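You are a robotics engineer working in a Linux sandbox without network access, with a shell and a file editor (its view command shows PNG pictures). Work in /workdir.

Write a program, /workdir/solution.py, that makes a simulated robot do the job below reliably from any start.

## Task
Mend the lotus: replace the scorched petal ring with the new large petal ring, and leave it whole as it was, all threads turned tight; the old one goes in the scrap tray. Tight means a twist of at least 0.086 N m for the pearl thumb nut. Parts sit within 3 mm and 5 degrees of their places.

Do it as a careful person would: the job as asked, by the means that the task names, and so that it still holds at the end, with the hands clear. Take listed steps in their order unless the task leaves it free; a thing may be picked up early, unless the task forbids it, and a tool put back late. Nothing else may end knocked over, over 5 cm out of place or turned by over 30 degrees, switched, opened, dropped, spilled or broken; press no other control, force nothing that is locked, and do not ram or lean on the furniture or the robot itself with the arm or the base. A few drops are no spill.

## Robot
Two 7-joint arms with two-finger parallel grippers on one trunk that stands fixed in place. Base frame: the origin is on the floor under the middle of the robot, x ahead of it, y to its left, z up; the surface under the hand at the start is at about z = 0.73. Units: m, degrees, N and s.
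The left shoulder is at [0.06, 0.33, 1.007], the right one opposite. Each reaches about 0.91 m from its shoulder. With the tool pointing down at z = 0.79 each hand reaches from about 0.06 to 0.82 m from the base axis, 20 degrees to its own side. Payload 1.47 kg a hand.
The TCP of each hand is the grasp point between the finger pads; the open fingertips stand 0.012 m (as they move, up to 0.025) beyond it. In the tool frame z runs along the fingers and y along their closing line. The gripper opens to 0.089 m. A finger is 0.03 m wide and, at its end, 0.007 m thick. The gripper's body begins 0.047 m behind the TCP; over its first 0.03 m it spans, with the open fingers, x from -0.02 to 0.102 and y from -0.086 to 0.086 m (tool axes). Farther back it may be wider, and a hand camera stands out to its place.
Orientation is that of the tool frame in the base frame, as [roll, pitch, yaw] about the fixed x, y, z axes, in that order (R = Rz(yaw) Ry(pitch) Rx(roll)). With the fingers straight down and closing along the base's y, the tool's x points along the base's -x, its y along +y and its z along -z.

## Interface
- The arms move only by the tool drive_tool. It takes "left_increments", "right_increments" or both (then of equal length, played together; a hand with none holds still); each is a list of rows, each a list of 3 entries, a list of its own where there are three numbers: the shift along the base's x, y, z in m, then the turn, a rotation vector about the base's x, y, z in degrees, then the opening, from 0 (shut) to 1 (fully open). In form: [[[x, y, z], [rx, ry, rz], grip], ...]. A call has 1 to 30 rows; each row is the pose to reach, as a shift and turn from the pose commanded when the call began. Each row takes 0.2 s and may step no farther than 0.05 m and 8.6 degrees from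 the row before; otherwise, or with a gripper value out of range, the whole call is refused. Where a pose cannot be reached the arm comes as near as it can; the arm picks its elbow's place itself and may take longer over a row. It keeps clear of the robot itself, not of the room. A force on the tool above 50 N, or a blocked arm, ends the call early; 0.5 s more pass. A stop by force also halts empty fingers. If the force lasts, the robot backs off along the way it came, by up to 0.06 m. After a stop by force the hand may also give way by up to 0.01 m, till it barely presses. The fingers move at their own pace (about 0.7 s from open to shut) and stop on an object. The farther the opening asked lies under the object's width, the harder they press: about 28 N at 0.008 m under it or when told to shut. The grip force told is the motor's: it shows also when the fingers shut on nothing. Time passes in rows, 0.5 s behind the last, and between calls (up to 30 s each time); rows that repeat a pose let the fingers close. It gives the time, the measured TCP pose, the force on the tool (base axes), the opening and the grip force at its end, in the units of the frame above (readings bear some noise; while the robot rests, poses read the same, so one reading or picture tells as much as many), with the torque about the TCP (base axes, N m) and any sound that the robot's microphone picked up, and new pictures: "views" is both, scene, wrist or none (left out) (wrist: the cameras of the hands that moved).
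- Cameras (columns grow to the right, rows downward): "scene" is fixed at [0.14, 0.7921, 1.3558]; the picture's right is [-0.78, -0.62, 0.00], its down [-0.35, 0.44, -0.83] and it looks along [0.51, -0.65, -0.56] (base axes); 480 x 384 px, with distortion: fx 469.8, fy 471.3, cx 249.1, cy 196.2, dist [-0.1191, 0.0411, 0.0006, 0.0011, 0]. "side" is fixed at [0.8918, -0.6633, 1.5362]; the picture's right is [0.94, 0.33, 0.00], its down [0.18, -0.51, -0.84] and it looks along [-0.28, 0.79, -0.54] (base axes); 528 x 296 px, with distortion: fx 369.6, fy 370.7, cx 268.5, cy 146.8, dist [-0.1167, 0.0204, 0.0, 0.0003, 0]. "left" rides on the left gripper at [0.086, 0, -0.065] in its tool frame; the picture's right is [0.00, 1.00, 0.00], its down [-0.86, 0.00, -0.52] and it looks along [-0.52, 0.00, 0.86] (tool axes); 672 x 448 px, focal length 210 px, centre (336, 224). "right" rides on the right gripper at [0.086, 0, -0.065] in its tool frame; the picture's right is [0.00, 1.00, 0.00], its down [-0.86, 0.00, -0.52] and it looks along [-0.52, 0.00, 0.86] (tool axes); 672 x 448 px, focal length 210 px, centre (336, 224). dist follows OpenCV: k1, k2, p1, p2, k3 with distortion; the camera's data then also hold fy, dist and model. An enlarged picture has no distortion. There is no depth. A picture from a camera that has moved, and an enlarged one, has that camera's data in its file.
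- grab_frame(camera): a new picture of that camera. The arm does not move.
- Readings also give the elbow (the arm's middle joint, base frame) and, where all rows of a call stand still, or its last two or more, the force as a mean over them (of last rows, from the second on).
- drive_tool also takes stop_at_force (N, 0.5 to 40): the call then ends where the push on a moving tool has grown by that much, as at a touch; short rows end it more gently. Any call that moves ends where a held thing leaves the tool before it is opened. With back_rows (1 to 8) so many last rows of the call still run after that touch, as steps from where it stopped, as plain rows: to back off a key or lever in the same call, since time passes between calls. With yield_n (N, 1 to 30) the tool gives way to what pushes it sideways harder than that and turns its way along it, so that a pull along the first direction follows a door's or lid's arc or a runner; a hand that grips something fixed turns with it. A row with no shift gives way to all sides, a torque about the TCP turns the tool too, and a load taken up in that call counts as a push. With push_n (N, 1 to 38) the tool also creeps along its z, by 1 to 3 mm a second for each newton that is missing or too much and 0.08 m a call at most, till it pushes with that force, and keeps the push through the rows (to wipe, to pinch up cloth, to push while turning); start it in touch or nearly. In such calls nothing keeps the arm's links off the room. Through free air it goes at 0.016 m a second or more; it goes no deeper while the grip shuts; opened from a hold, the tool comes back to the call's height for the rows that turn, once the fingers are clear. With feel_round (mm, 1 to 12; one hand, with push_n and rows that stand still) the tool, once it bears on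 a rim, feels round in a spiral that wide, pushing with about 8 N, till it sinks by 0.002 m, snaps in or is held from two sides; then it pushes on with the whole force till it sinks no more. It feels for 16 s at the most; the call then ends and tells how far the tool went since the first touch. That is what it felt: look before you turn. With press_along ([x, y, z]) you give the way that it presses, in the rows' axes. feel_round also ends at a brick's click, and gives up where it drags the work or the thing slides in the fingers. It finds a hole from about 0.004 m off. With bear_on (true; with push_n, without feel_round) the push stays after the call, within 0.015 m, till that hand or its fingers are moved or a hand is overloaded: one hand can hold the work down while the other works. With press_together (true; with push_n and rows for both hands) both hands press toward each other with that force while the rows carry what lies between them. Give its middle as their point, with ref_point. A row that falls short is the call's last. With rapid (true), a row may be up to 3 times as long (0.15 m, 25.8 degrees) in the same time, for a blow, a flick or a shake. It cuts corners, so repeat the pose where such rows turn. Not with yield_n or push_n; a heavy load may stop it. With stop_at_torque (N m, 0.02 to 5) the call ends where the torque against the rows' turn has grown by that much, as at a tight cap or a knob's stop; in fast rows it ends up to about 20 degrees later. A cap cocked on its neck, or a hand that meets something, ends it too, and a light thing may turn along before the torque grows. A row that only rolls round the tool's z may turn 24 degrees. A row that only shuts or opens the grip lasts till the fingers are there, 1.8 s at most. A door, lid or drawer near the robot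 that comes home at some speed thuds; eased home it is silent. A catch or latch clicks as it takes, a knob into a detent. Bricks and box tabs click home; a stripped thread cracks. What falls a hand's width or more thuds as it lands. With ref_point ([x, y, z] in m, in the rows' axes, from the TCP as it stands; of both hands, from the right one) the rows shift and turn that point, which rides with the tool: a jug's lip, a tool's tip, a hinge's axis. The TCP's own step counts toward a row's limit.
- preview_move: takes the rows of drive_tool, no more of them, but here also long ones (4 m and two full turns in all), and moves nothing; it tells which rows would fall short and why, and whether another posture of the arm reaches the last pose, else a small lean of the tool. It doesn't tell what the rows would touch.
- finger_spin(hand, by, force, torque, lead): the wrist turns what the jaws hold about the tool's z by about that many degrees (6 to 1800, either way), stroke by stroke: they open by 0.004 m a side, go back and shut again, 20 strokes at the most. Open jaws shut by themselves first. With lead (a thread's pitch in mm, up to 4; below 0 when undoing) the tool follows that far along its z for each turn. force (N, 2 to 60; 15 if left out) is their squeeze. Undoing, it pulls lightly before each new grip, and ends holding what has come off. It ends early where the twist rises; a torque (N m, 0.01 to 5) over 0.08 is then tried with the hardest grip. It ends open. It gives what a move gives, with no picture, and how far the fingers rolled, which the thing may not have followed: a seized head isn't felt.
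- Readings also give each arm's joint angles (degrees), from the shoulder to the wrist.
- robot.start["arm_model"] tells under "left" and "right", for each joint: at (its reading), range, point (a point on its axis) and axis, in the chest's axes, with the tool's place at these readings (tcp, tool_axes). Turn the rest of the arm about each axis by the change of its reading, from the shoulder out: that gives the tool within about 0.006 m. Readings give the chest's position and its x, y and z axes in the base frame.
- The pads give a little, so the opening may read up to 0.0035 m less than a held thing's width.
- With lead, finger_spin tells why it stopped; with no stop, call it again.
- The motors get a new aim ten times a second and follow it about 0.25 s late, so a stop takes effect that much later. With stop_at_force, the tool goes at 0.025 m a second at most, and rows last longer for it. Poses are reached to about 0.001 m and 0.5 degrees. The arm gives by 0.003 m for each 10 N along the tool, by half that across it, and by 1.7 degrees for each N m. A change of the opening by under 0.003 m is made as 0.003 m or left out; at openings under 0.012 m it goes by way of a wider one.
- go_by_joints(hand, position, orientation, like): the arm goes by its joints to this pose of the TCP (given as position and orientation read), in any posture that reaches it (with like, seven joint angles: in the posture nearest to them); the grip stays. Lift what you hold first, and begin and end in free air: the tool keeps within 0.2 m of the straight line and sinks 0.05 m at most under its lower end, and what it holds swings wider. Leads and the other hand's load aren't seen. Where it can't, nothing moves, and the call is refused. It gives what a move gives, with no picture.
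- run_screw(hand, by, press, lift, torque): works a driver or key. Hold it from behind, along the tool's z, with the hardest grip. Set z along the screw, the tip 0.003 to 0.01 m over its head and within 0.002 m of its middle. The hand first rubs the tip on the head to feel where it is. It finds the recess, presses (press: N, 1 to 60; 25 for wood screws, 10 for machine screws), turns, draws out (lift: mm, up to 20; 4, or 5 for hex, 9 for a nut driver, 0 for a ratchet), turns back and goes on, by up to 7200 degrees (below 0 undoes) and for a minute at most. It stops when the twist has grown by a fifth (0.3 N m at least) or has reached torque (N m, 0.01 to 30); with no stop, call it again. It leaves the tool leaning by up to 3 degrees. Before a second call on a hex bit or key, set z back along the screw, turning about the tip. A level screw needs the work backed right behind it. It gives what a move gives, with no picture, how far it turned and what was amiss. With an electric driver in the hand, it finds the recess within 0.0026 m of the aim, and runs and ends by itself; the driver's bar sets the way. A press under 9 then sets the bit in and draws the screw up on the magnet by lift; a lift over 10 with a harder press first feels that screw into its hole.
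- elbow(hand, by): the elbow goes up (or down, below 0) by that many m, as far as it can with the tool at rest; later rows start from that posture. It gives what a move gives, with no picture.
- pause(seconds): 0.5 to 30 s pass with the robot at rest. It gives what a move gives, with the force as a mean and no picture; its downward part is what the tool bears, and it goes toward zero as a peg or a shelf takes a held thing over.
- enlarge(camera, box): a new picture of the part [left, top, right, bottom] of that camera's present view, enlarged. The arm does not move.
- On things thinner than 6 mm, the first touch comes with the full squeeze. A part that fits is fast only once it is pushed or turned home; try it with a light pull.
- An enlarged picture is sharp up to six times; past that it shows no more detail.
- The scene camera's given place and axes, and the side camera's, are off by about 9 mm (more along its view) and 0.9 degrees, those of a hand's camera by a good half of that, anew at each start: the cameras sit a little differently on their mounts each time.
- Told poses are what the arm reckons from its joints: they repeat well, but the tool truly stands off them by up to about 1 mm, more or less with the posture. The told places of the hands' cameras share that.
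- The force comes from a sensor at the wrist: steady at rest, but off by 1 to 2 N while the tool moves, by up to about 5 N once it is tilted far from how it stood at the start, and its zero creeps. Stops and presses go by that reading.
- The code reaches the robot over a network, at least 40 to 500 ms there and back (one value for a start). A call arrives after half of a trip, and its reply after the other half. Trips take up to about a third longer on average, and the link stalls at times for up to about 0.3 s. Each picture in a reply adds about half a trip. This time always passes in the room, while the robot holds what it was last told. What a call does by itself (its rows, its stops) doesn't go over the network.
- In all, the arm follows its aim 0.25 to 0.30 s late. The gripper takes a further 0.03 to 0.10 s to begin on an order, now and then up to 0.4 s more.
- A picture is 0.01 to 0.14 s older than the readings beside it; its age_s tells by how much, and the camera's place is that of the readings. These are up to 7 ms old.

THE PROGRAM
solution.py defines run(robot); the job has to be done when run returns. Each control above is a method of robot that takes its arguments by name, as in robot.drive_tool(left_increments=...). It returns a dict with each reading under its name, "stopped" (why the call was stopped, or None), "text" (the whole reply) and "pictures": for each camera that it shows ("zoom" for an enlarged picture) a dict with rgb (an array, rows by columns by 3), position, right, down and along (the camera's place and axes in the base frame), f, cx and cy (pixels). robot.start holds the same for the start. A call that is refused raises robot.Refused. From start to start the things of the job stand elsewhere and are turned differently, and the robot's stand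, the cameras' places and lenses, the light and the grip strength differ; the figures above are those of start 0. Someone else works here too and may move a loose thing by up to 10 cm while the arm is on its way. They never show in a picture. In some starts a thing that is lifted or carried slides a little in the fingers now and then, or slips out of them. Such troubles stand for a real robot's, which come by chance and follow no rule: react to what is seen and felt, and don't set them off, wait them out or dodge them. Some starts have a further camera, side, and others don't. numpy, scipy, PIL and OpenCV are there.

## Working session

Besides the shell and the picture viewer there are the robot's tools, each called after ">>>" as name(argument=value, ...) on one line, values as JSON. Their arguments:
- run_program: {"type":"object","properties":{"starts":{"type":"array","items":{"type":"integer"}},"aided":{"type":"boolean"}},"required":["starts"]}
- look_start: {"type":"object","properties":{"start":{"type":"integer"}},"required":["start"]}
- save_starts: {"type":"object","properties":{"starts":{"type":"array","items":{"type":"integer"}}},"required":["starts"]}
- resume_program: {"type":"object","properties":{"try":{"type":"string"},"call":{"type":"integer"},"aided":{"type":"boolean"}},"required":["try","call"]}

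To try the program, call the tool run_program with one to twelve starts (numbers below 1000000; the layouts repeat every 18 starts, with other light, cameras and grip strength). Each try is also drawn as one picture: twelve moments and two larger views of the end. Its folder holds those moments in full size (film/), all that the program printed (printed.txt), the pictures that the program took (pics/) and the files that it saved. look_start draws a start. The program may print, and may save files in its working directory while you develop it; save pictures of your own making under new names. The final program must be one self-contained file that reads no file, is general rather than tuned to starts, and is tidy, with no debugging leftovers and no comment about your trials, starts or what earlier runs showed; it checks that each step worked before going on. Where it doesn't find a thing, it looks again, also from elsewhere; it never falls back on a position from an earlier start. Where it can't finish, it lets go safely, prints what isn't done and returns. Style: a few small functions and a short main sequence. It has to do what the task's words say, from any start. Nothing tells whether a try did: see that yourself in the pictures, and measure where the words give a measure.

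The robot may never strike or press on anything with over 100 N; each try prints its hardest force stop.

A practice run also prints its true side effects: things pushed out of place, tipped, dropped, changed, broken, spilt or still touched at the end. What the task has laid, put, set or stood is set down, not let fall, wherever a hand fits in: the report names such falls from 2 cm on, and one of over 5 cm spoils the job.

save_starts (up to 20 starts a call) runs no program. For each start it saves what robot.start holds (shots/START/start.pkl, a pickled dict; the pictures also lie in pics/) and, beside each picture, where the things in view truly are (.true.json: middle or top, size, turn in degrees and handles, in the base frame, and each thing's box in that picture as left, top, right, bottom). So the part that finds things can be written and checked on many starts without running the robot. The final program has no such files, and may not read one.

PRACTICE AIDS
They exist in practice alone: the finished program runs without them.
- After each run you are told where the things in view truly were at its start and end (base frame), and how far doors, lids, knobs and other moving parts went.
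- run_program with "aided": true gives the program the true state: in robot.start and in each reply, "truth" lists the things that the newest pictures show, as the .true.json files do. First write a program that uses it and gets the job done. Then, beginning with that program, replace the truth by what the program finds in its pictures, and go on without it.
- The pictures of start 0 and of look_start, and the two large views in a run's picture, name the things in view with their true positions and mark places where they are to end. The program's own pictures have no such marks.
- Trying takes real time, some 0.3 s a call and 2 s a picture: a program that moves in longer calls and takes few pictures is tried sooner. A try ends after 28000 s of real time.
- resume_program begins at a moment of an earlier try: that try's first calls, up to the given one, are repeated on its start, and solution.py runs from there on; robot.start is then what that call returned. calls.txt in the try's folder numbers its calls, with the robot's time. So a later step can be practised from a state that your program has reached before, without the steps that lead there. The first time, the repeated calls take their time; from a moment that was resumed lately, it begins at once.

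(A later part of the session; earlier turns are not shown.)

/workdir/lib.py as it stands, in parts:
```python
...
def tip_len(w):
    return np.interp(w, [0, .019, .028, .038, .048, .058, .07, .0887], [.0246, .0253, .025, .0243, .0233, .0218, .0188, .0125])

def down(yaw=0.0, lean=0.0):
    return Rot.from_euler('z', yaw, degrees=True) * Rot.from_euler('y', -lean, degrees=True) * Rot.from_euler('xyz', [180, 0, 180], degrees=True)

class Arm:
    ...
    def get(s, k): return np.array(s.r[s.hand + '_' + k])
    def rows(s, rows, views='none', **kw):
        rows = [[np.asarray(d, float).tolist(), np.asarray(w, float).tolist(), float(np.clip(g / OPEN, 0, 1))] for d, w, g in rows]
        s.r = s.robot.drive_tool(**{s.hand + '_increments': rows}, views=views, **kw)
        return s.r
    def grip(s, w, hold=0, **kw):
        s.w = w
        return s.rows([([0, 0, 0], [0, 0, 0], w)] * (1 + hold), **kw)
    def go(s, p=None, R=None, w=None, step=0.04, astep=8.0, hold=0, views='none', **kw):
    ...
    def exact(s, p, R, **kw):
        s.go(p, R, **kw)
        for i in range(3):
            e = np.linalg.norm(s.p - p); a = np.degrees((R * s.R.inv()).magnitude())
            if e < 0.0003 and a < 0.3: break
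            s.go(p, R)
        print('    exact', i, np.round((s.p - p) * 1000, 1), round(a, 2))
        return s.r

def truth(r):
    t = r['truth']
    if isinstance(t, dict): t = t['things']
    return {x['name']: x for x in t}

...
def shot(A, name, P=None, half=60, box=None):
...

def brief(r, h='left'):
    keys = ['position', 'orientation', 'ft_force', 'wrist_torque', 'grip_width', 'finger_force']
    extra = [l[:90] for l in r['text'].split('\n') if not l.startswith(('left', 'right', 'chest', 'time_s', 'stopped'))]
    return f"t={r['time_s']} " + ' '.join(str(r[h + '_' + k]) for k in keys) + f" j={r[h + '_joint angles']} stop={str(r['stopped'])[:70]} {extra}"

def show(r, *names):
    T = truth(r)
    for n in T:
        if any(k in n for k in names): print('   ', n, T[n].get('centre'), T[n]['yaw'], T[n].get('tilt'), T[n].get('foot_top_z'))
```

View /workdir/v/a.png

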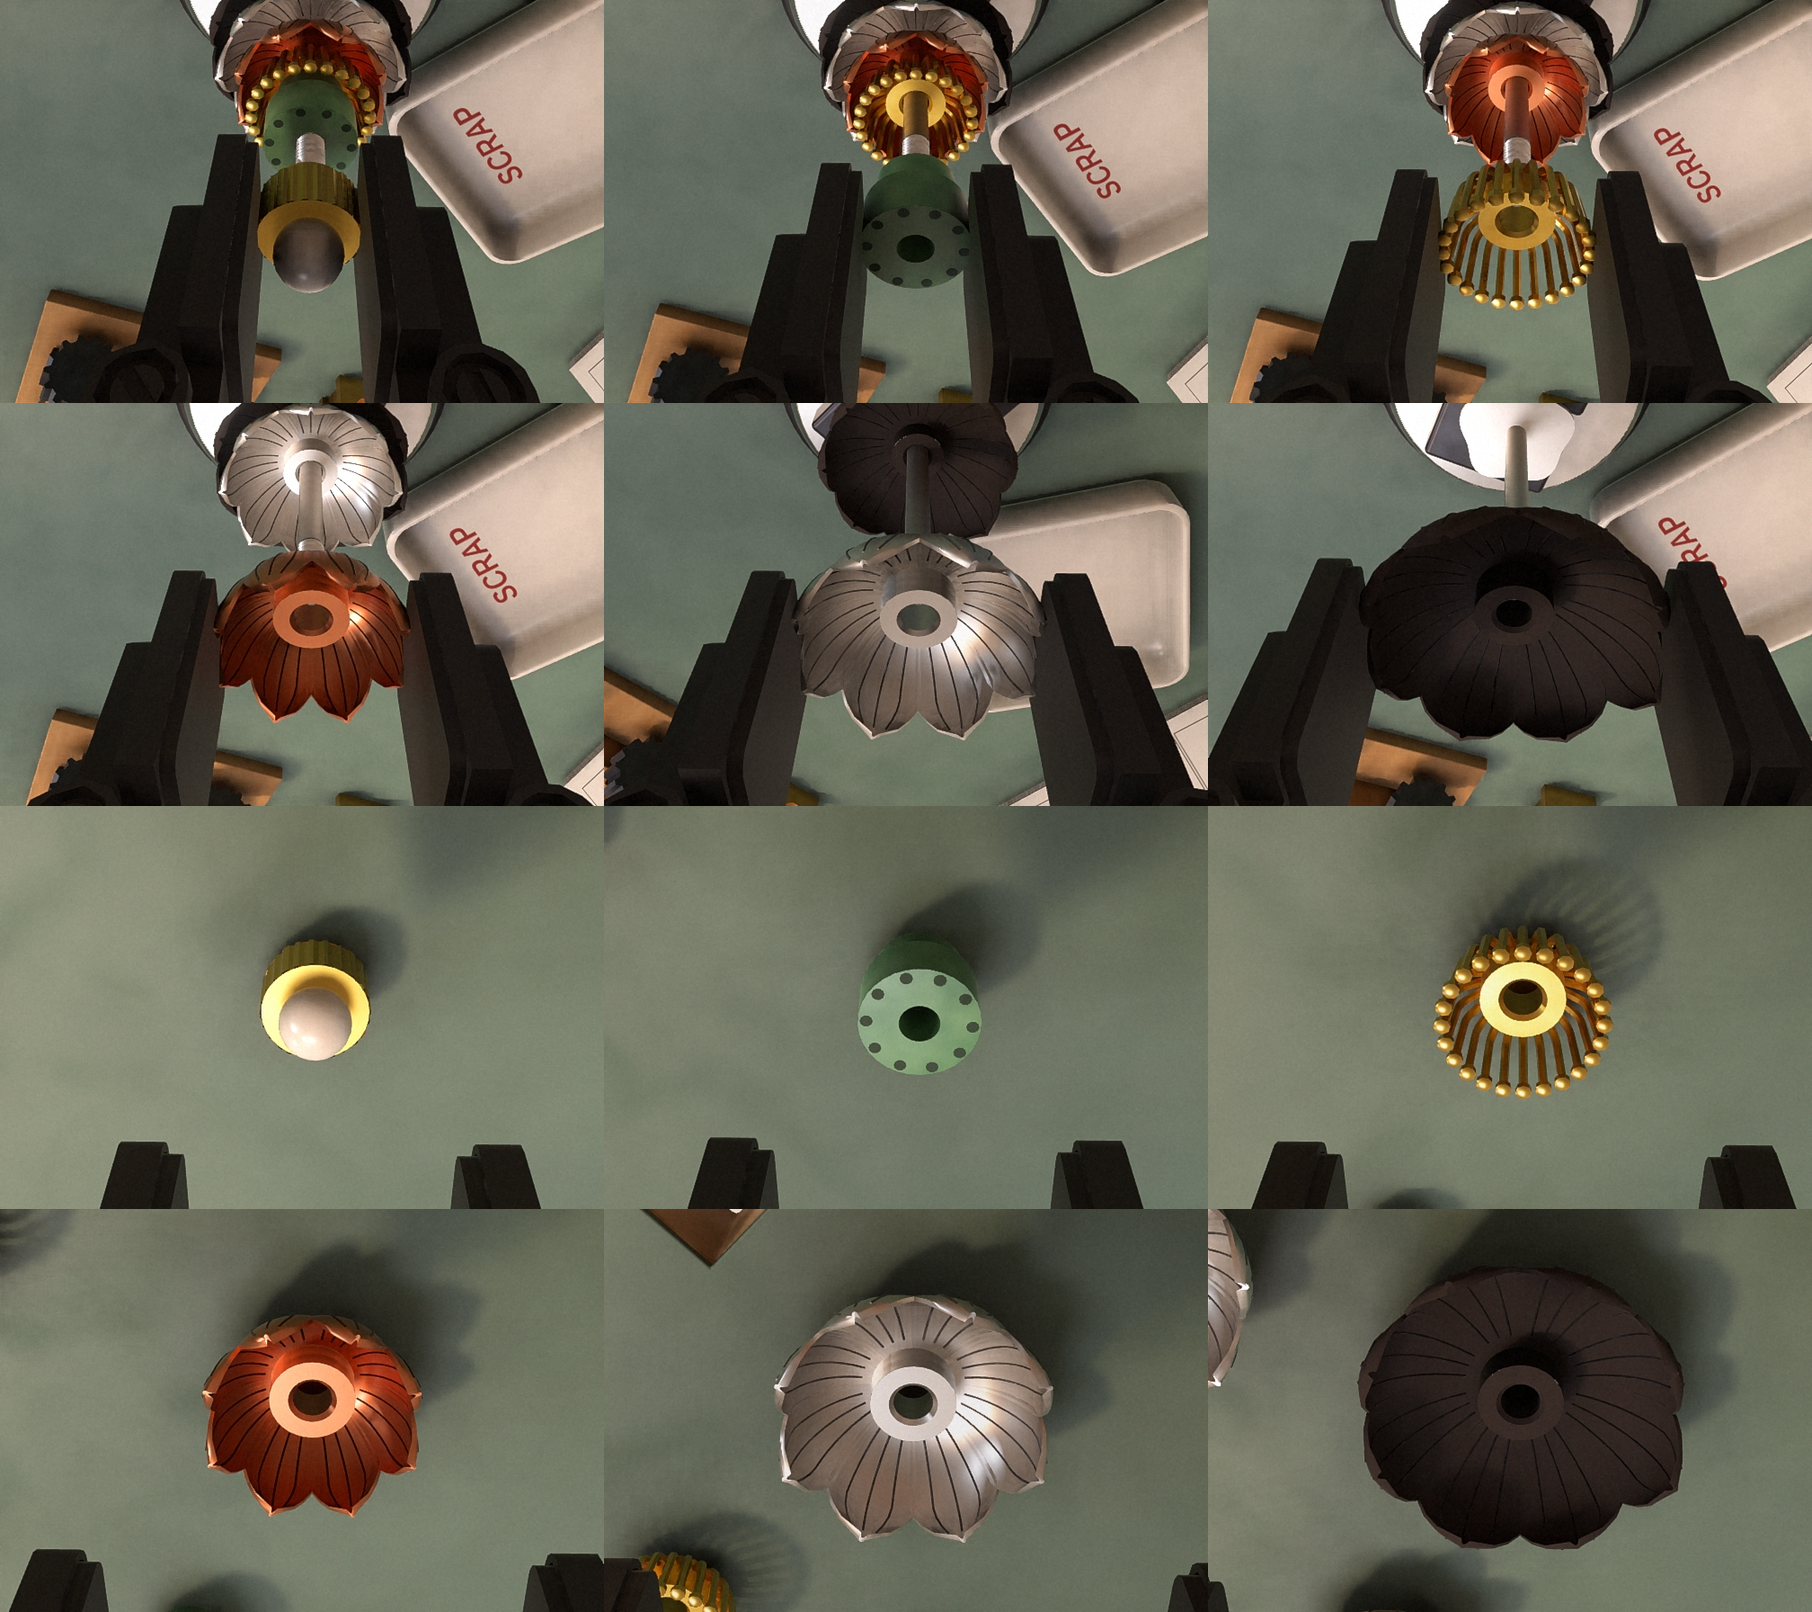

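View /workdir/v/b.png

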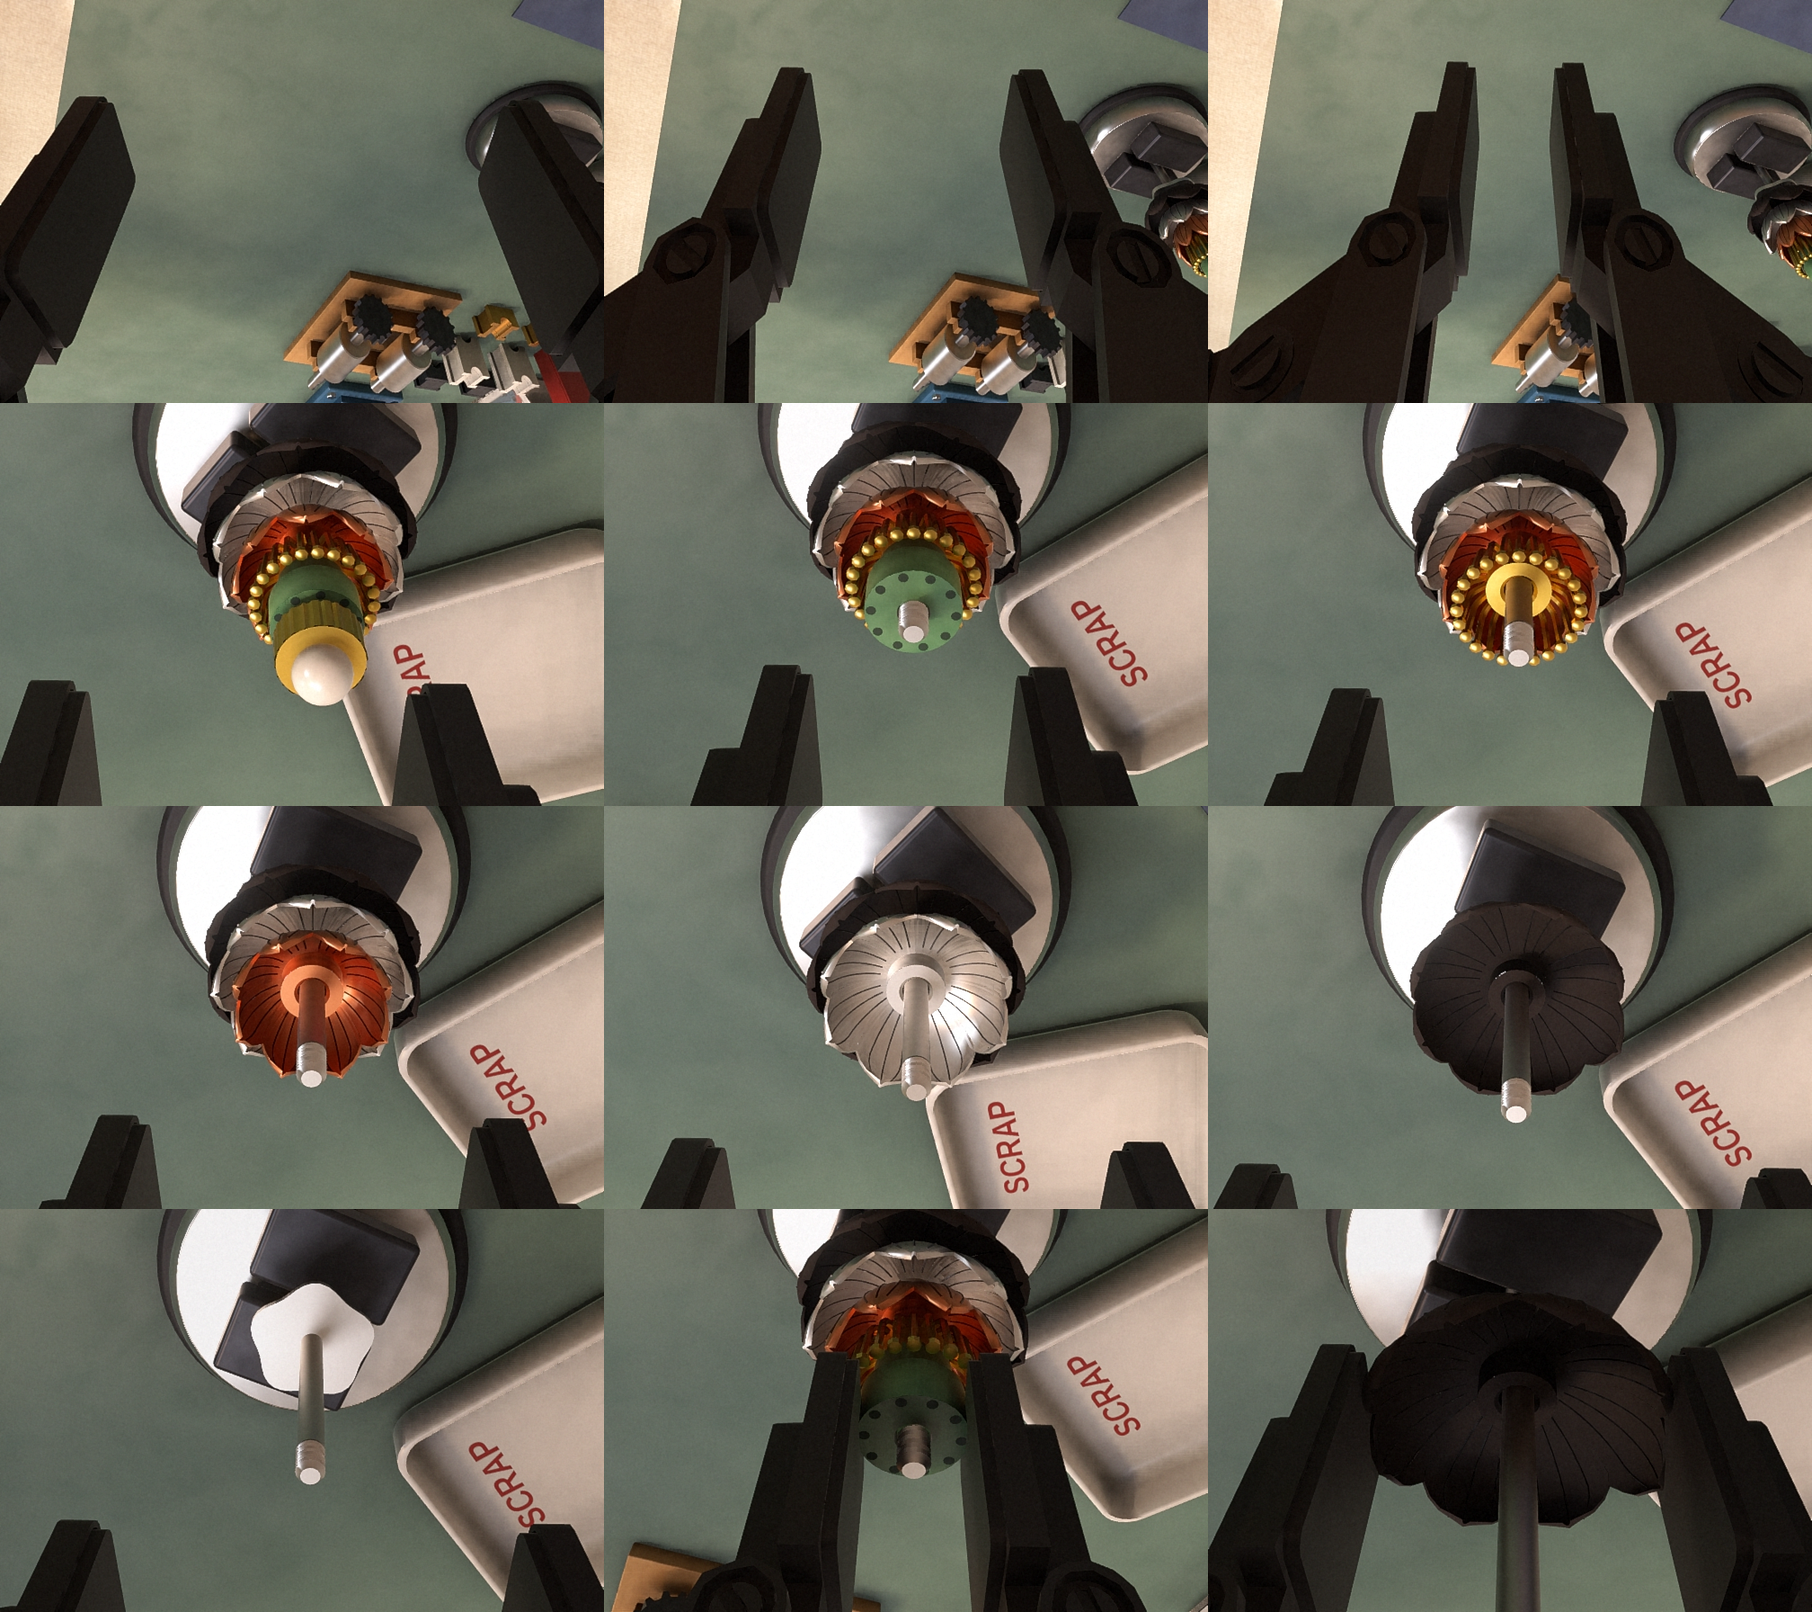

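```bash
cd /workdir; cat > kin.py <<'E'
import pickle,numpy as np
from scipy.spatial.transform import Rotation as Rot
from scipy.optimize import least_squares
from lib import down
M=pickle.load(open('shots/3/start.pkl','rb'))['arm_model']['left']
def fk(q,M=M):
    R=Rot.identity(); t=np.zeros(3); pts=[]
    for a,p,ax,x in zip(M['at'],M['point'],M['axis'],q):
        p=np.array(p); pts.append(R.apply(p)+t+[0,0,1.007])
        r=Rot.from_rotvec(np.array(ax)*np.radians(x-a))
        t=t+R.apply(p-r.apply(p)); R=R*r
    return R.apply(M['tcp'])+t+[0,0,1.007], R*Rot.from_matrix(np.array(M['tool_axes']).T), pts
def ik(p,R,q0=(20,10,0,100,0,70,-120)):
    def f(q):
        a,b,_=fk(q); return np.r_[(a-p)*1000,(b*R.inv()).as_rotvec(degrees=True)*5,q[2]*0.05]
    lo,hi=np.array(M['range']).T
    s=least_squares(f,q0,bounds=(lo,hi)); return s.x,np.linalg.norm(s.fun[:6])
if __name__=='__main__':
    for p,yaw,lean in [((0.42,0.2,1.0),45,0),((0.45,0.2,0.95),45,0),((0.4,0.14,0.765),22,0),((0.548,0.18,0.868),22,0),((0.698,0.08,0.868),22,0),((0.698,0.08,0.92),22,0),((0.698,0.08,0.96),22,0),((0.645,0.5,0.76),45,0),((0.776,0.088,0.76),10,0),((0.776,0.088,0.76),10,8),((0.776,0.088,0.76),10,12),((0.776,0.088,0.76),10,16),((0.694,-0.072,0.77),0,10),((0.694,-0.072,0.86),0,10)]:
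        q,e=ik(np.array(p),down(yaw,lean)); print(p,yaw,lean,q.round(0),round(e,1),fk(q)[2][3].round(3))
E
python3 kin.py
```

```text
(0.42, 0.2, 1.0) 45 0 [  20.  -18.   -0.  130.    0.   68. -115.] 0.0 [0.022 0.344 1.302]
(0.45, 0.2, 0.95) 45 0 [  18.  -10.   -0.  131.    0.   59. -117.] 0.0 [0.061 0.33  1.305]
(0.4, 0.14, 0.765) 22 0 [  29.    9.    0.  146.    0.   25. -129.] 0.0 [0.145 0.283 1.288]
(0.548, 0.18, 0.868) 22 0 [  17.   14.    0.  116.    0.   50. -141.] 0.0 [0.178 0.294 1.278]
(0.698, 0.08, 0.868) 22 0 [  21.   51.   -0.   58.    0.   71. -137.] 0.0 [0.302 0.235 1.152]
(0.698, 0.08, 0.92) 22 0 [  21.   50.    0.   51.    0.   79. -137.] 0.0 [0.301 0.236 1.155]
(0.698, 0.08, 0.96) 22 0 [  21.   52.    0.   41.    0.   87. -137.] 0.0 [0.305 0.234 1.146]
(0.645, 0.5, 0.76) 45 0 [ -16.   42.   -0.   93.    0.   46. -151.] 0.0 [0.285 0.395 1.191]
(0.776, 0.088, 0.76) 10 0 [  19.   80.    0.   23.   -0.   74. -151.] 23.6 [0.342 0.235 1.005]
(0.776, 0.088, 0.76) 10 8 [  20.   81.   -1.   23.   -3.   69. -149.] 1.3 [0.34  0.229 1.001]
(0.776, 0.088, 0.76) 10 12 [  20.   70.   -0.   45.   -7.   55. -146.] 0.0 [0.335 0.229 1.06 ]
(0.776, 0.088, 0.76) 10 16 [  21.   65.   -0.   55.  -11.   47. -143.] 0.0 [0.329 0.229 1.084]
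(0.694, -0.072, 0.77) 0 10 [  34.   70.    0.   42.   -6.   60. -143.] 0.0 [0.303 0.167 1.059]
(0.694, -0.072, 0.86) 0 10 [  34.   66.    0.   35.   -6.   71. -144.] 0.0 [0.299 0.168 1.079]
```

```bash
cd /workdir; python3 - <<'E'
s=open('lib.py').read()
s=s.replace("""    return f"t={r['time_s']} " + ' '.join(str(r[h + '_' + k]) for k in keys) + f" j={r[h + '_joint angles']} stop={str(r['stopped'])[:70]} {extra}\"""",
"""    out = f"t={r['time_s']} " + ' '.join(str(r[h + '_' + k]).replace(', ', ' ') for k in keys)
    if J: out += f" j={np.round(r[h + '_joint angles']).astype(int)}"
    if r['stopped']: out += ' STOP ' + str(r['stopped'])[:70].replace('stopped in ', '').replace('(left hand)', '')
    return out + (f' {extra}' if extra else '')""").replace("def brief(r, h='left'):","def brief(r, J=False, h='left'):")
s=s.replace("""        print('    exact', i, np.round((s.p - p) * 1000, 1), round(a, 2))""","""        s.err = (i, np.round((s.p - p) * 1000, 1).tolist(), round(float(a), 2))""")
open('lib.py','w').write(s)
E
cat lib.py > solution.py; cat >> solution.py <<'E'

PARTS = [('nut', 0.840, 0.0025, 0.019, 22.5), ('pod', 0.822, 0.0105, 0.020, 22.5), ('crown', 0.813, 0.0115, 0.029, 22.5),
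         ('small', 0.804, 0.0115, 0.036, 22.5), ('silver', 0.795, 0.0115, 0.045, 45), ('scorched', 0.786, 0.008, 0.054, 22.5)]
Z = [0, 0, 0]

def run(robot):
    T = truth(robot.start)
    L = Arm(robot, 'left'); Rr = Arm(robot, 'right')
    Rr.go([0.38, -0.32, 1.1], down(-45))
    L.r = robot.go_by_joints(hand='left', position=[0.42, 0.2, 1.05], orientation=down(22.5).as_euler('xyz', degrees=True).tolist(), like=[20, -18, 0, 120, 0, 75, -137])
    print(brief(L.r, 1))
    c = np.array(T['pearl thumb nut']['centre'])
    P = lambda z: np.array([c[0], c[1], z])
    L.go([0.40, 0.2, 0.80], down(22.5))
    for w in [0.0887, 0.06, 0.04, 0.02]:
        L.grip(w, 1)
        shot(L, f'fing_{int(w*1000)}', box=[186, 220, 486, 420])
    L.go([0.42, 0.2, 0.92], w=0.04)
    L.go(P(0.92), down(22.5)); print(brief(L.r, 1))
    shot(L, 'top0', P(0.83), 50)
    for d in [(0, 0, 0), (.3, 0, 0), (.3, 0, 0), (-.3, 0, 0), (-.3, 0, 0), (-.3, 0, 0), (0, .3, 0), (0, .3, 0), (0, -.3, 0), (0, -.3, 0), (0, 0, -1), (0, 0, -1), (0, 0, 1), (0, 0, 1), (0, 0, -10), (0, 0, 0)]:
        p0 = L.p; L.rows([(np.array(d) / 1000, Z, L.w)]); print('step', d, np.round((L.p - p0) * 1000, 1), L.get('orientation'), L.get('joint angles'))
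    z = 0.8425 + tip_len(0.019)
    L.exact(P(z), down(22.5), step=0.02); print(L.err, brief(L.r, 1))
    L.grip(0.008, 2); print('grip', brief(L.r))
    for d in [-0.5, -0.5, -0.5, -0.5, 0.5, 0.5, 0.5, 0.5, 0.5, 0.5, 1, 1, 1, 2, 2]:
        L.rows([(Z, [0, 0, d], L.w)] * 2); print('  tw', d, L.get('orientation')[2], L.get('wrist_torque'))
    for k in range(12):
        L.rows([([0, 0, 0.0008 * 23.5 * i / 360], [0, 0, 23.5 * i], L.w) for i in range(1, 13)] + [([0, 0, 0.0036], [0, 0, 282], L.w)] * 2); print('turn', brief(L.r))
        if L.get('ft_force')[2] > -1.0 and k > 3: break
        dz = [0, 0, -0.003]
        L.rows([(dz, Z, L.w), (dz, Z, 0.026)] + [(dz, [0, 0, -23.5 * i], 0.026) for i in range(1, 13)] + [(dz, [0, 0, -282], 0.008)])
        print('back', brief(L.r))
    L.go(L.p + [0, 0, 0.01])
    L.rows([(Z, [0, 0, -23.5 * i], L.w) for i in range(1, 13)])
    spots = {}
    for i, (name, foot, tip, w, yaw) in enumerate(PARTS):
        dz = tip + tip_len(w)
        if i:
            L.go(P(0.90), down(yaw), w=w + 0.012)
            shot(L, f'on_{name}', P(foot + 0.015), 60)
            L.exact(P(foot + dz), down(yaw), step=0.02); print(name, L.err, brief(L.r, 1))
            L.grip(w - 0.008, 2); print('grip', brief(L.r))
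        L.go(P(0.853 + dz), down(yaw), step=0.01)
        spot = spots[name] = np.array([c[0] - 0.13 - 0.07 * (i % 2), c[1] + 0.06 + 0.06 * (i // 2), 0.73])
        L.go([spot[0], spot[1], 0.853 + dz])
        L.go(spot + [0, 0, dz + 0.008], down(yaw))
        show(shot(L, f'held_{name}', spot + [0, 0, 0.02], 70), name)
        L.go(spot + [0, 0, dz - 0.003], step=0.002, stop_at_force=2); print('put', brief(L.r, 1))
        spots[name] = L.p
        L.grip(w + 0.012)
        L.go(spot + [0, 0, 0.075])
        show(shot(L, f'over_{name}', spot + [0, 0, 0.01], 45), name)
        L.go(spot + [0, 0, 0.17])
    for i, (name, foot, tip, w, yaw) in reversed(list(enumerate(PARTS))):
        dz = tip + tip_len(w)
        spot = spots[name]
        L.go([spot[0], spot[1], 0.90], down(yaw), w=w + 0.012)
        L.exact(spot, down(yaw)); print(name, L.err)
        L.grip(w - 0.008, 2)
        L.go([spot[0], spot[1], 0.853 + dz])
        off = np.array([[0, 0, 0], [0.001, 0, 0], [0, 0.001, 0], [-0.0015, 0, 0], [0, 0, 0], [0.002, 0, 0]][i])
        L.exact(P(0.853 + dz) + off, down(yaw)); print('hover', L.err, brief(L.r))
        show(shot(L, f'hover_{name}', P(0.855), 70), name)
        for k in range(5):
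            if i == 0: break
            L.go(P(0.853 + dz - 0.003 * (k + 1)) + off, step=0.002, stop_at_force=6); print('   in', brief(L.r))
            if L.r['stopped']: break
        if L.r['stopped']:
            L.go(P(0.853 + dz)); L.exact(P(0.853 + dz), down(yaw))
        L.go(P(foot + dz - 0.003), step=0.004, stop_at_force=4); print('seat', brief(L.r))
        show(shot(L, f'seat_{name}', P(0.84), 70), name)
        if i:
            L.grip(w + 0.012)
            L.go(P(0.90))
    L.rows([([0, 0, 0], [0, 0, 23.5 * i], L.w) for i in range(1, 13)]); print('ccw', brief(L.r))
    for k in range(6):
        L.rows([([0, 0, -0.0008 * 23.5 * i / 360], [0, 0, -23.5 * i], L.w) for i in range(1, 13)], stop_at_torque=0.08); print('turn', brief(L.r))
        if L.r['stopped']: break
        L.rows([(Z, Z, 0.026)] + [(Z, [0, 0, 23.5 * i], 0.026) for i in range(1, 13)] + [(Z, [0, 0, 282], 0.008)], views='wrist')
        print('back', brief(L.r)); show(L.r, 'nut', 'pod')
    for k in range(2):
        r = robot.finger_spin(hand='left', by=900, force=15, lead=0.8, torque=0.12); print(brief(r))
        show(robot.grab_frame(camera='left'), 'nut', 'pod', 'ring', 'crown')
        if r['stopped']: break
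    L.r = r
    L.grip(0.008, 2); print('grip', brief(L.r))
    for d in [-0.5] * 10:
        L.rows([(Z, [0, 0, d], L.w)] * 2); print('  tw', d, L.get('orientation')[2], L.get('wrist_torque'))
        if L.get('wrist_torque')[2] > 0.2: break
    L.grip(0.04); L.go(L.p + [0, 0, 0.05], views='wrist')
E
```

```text
(no output)
```

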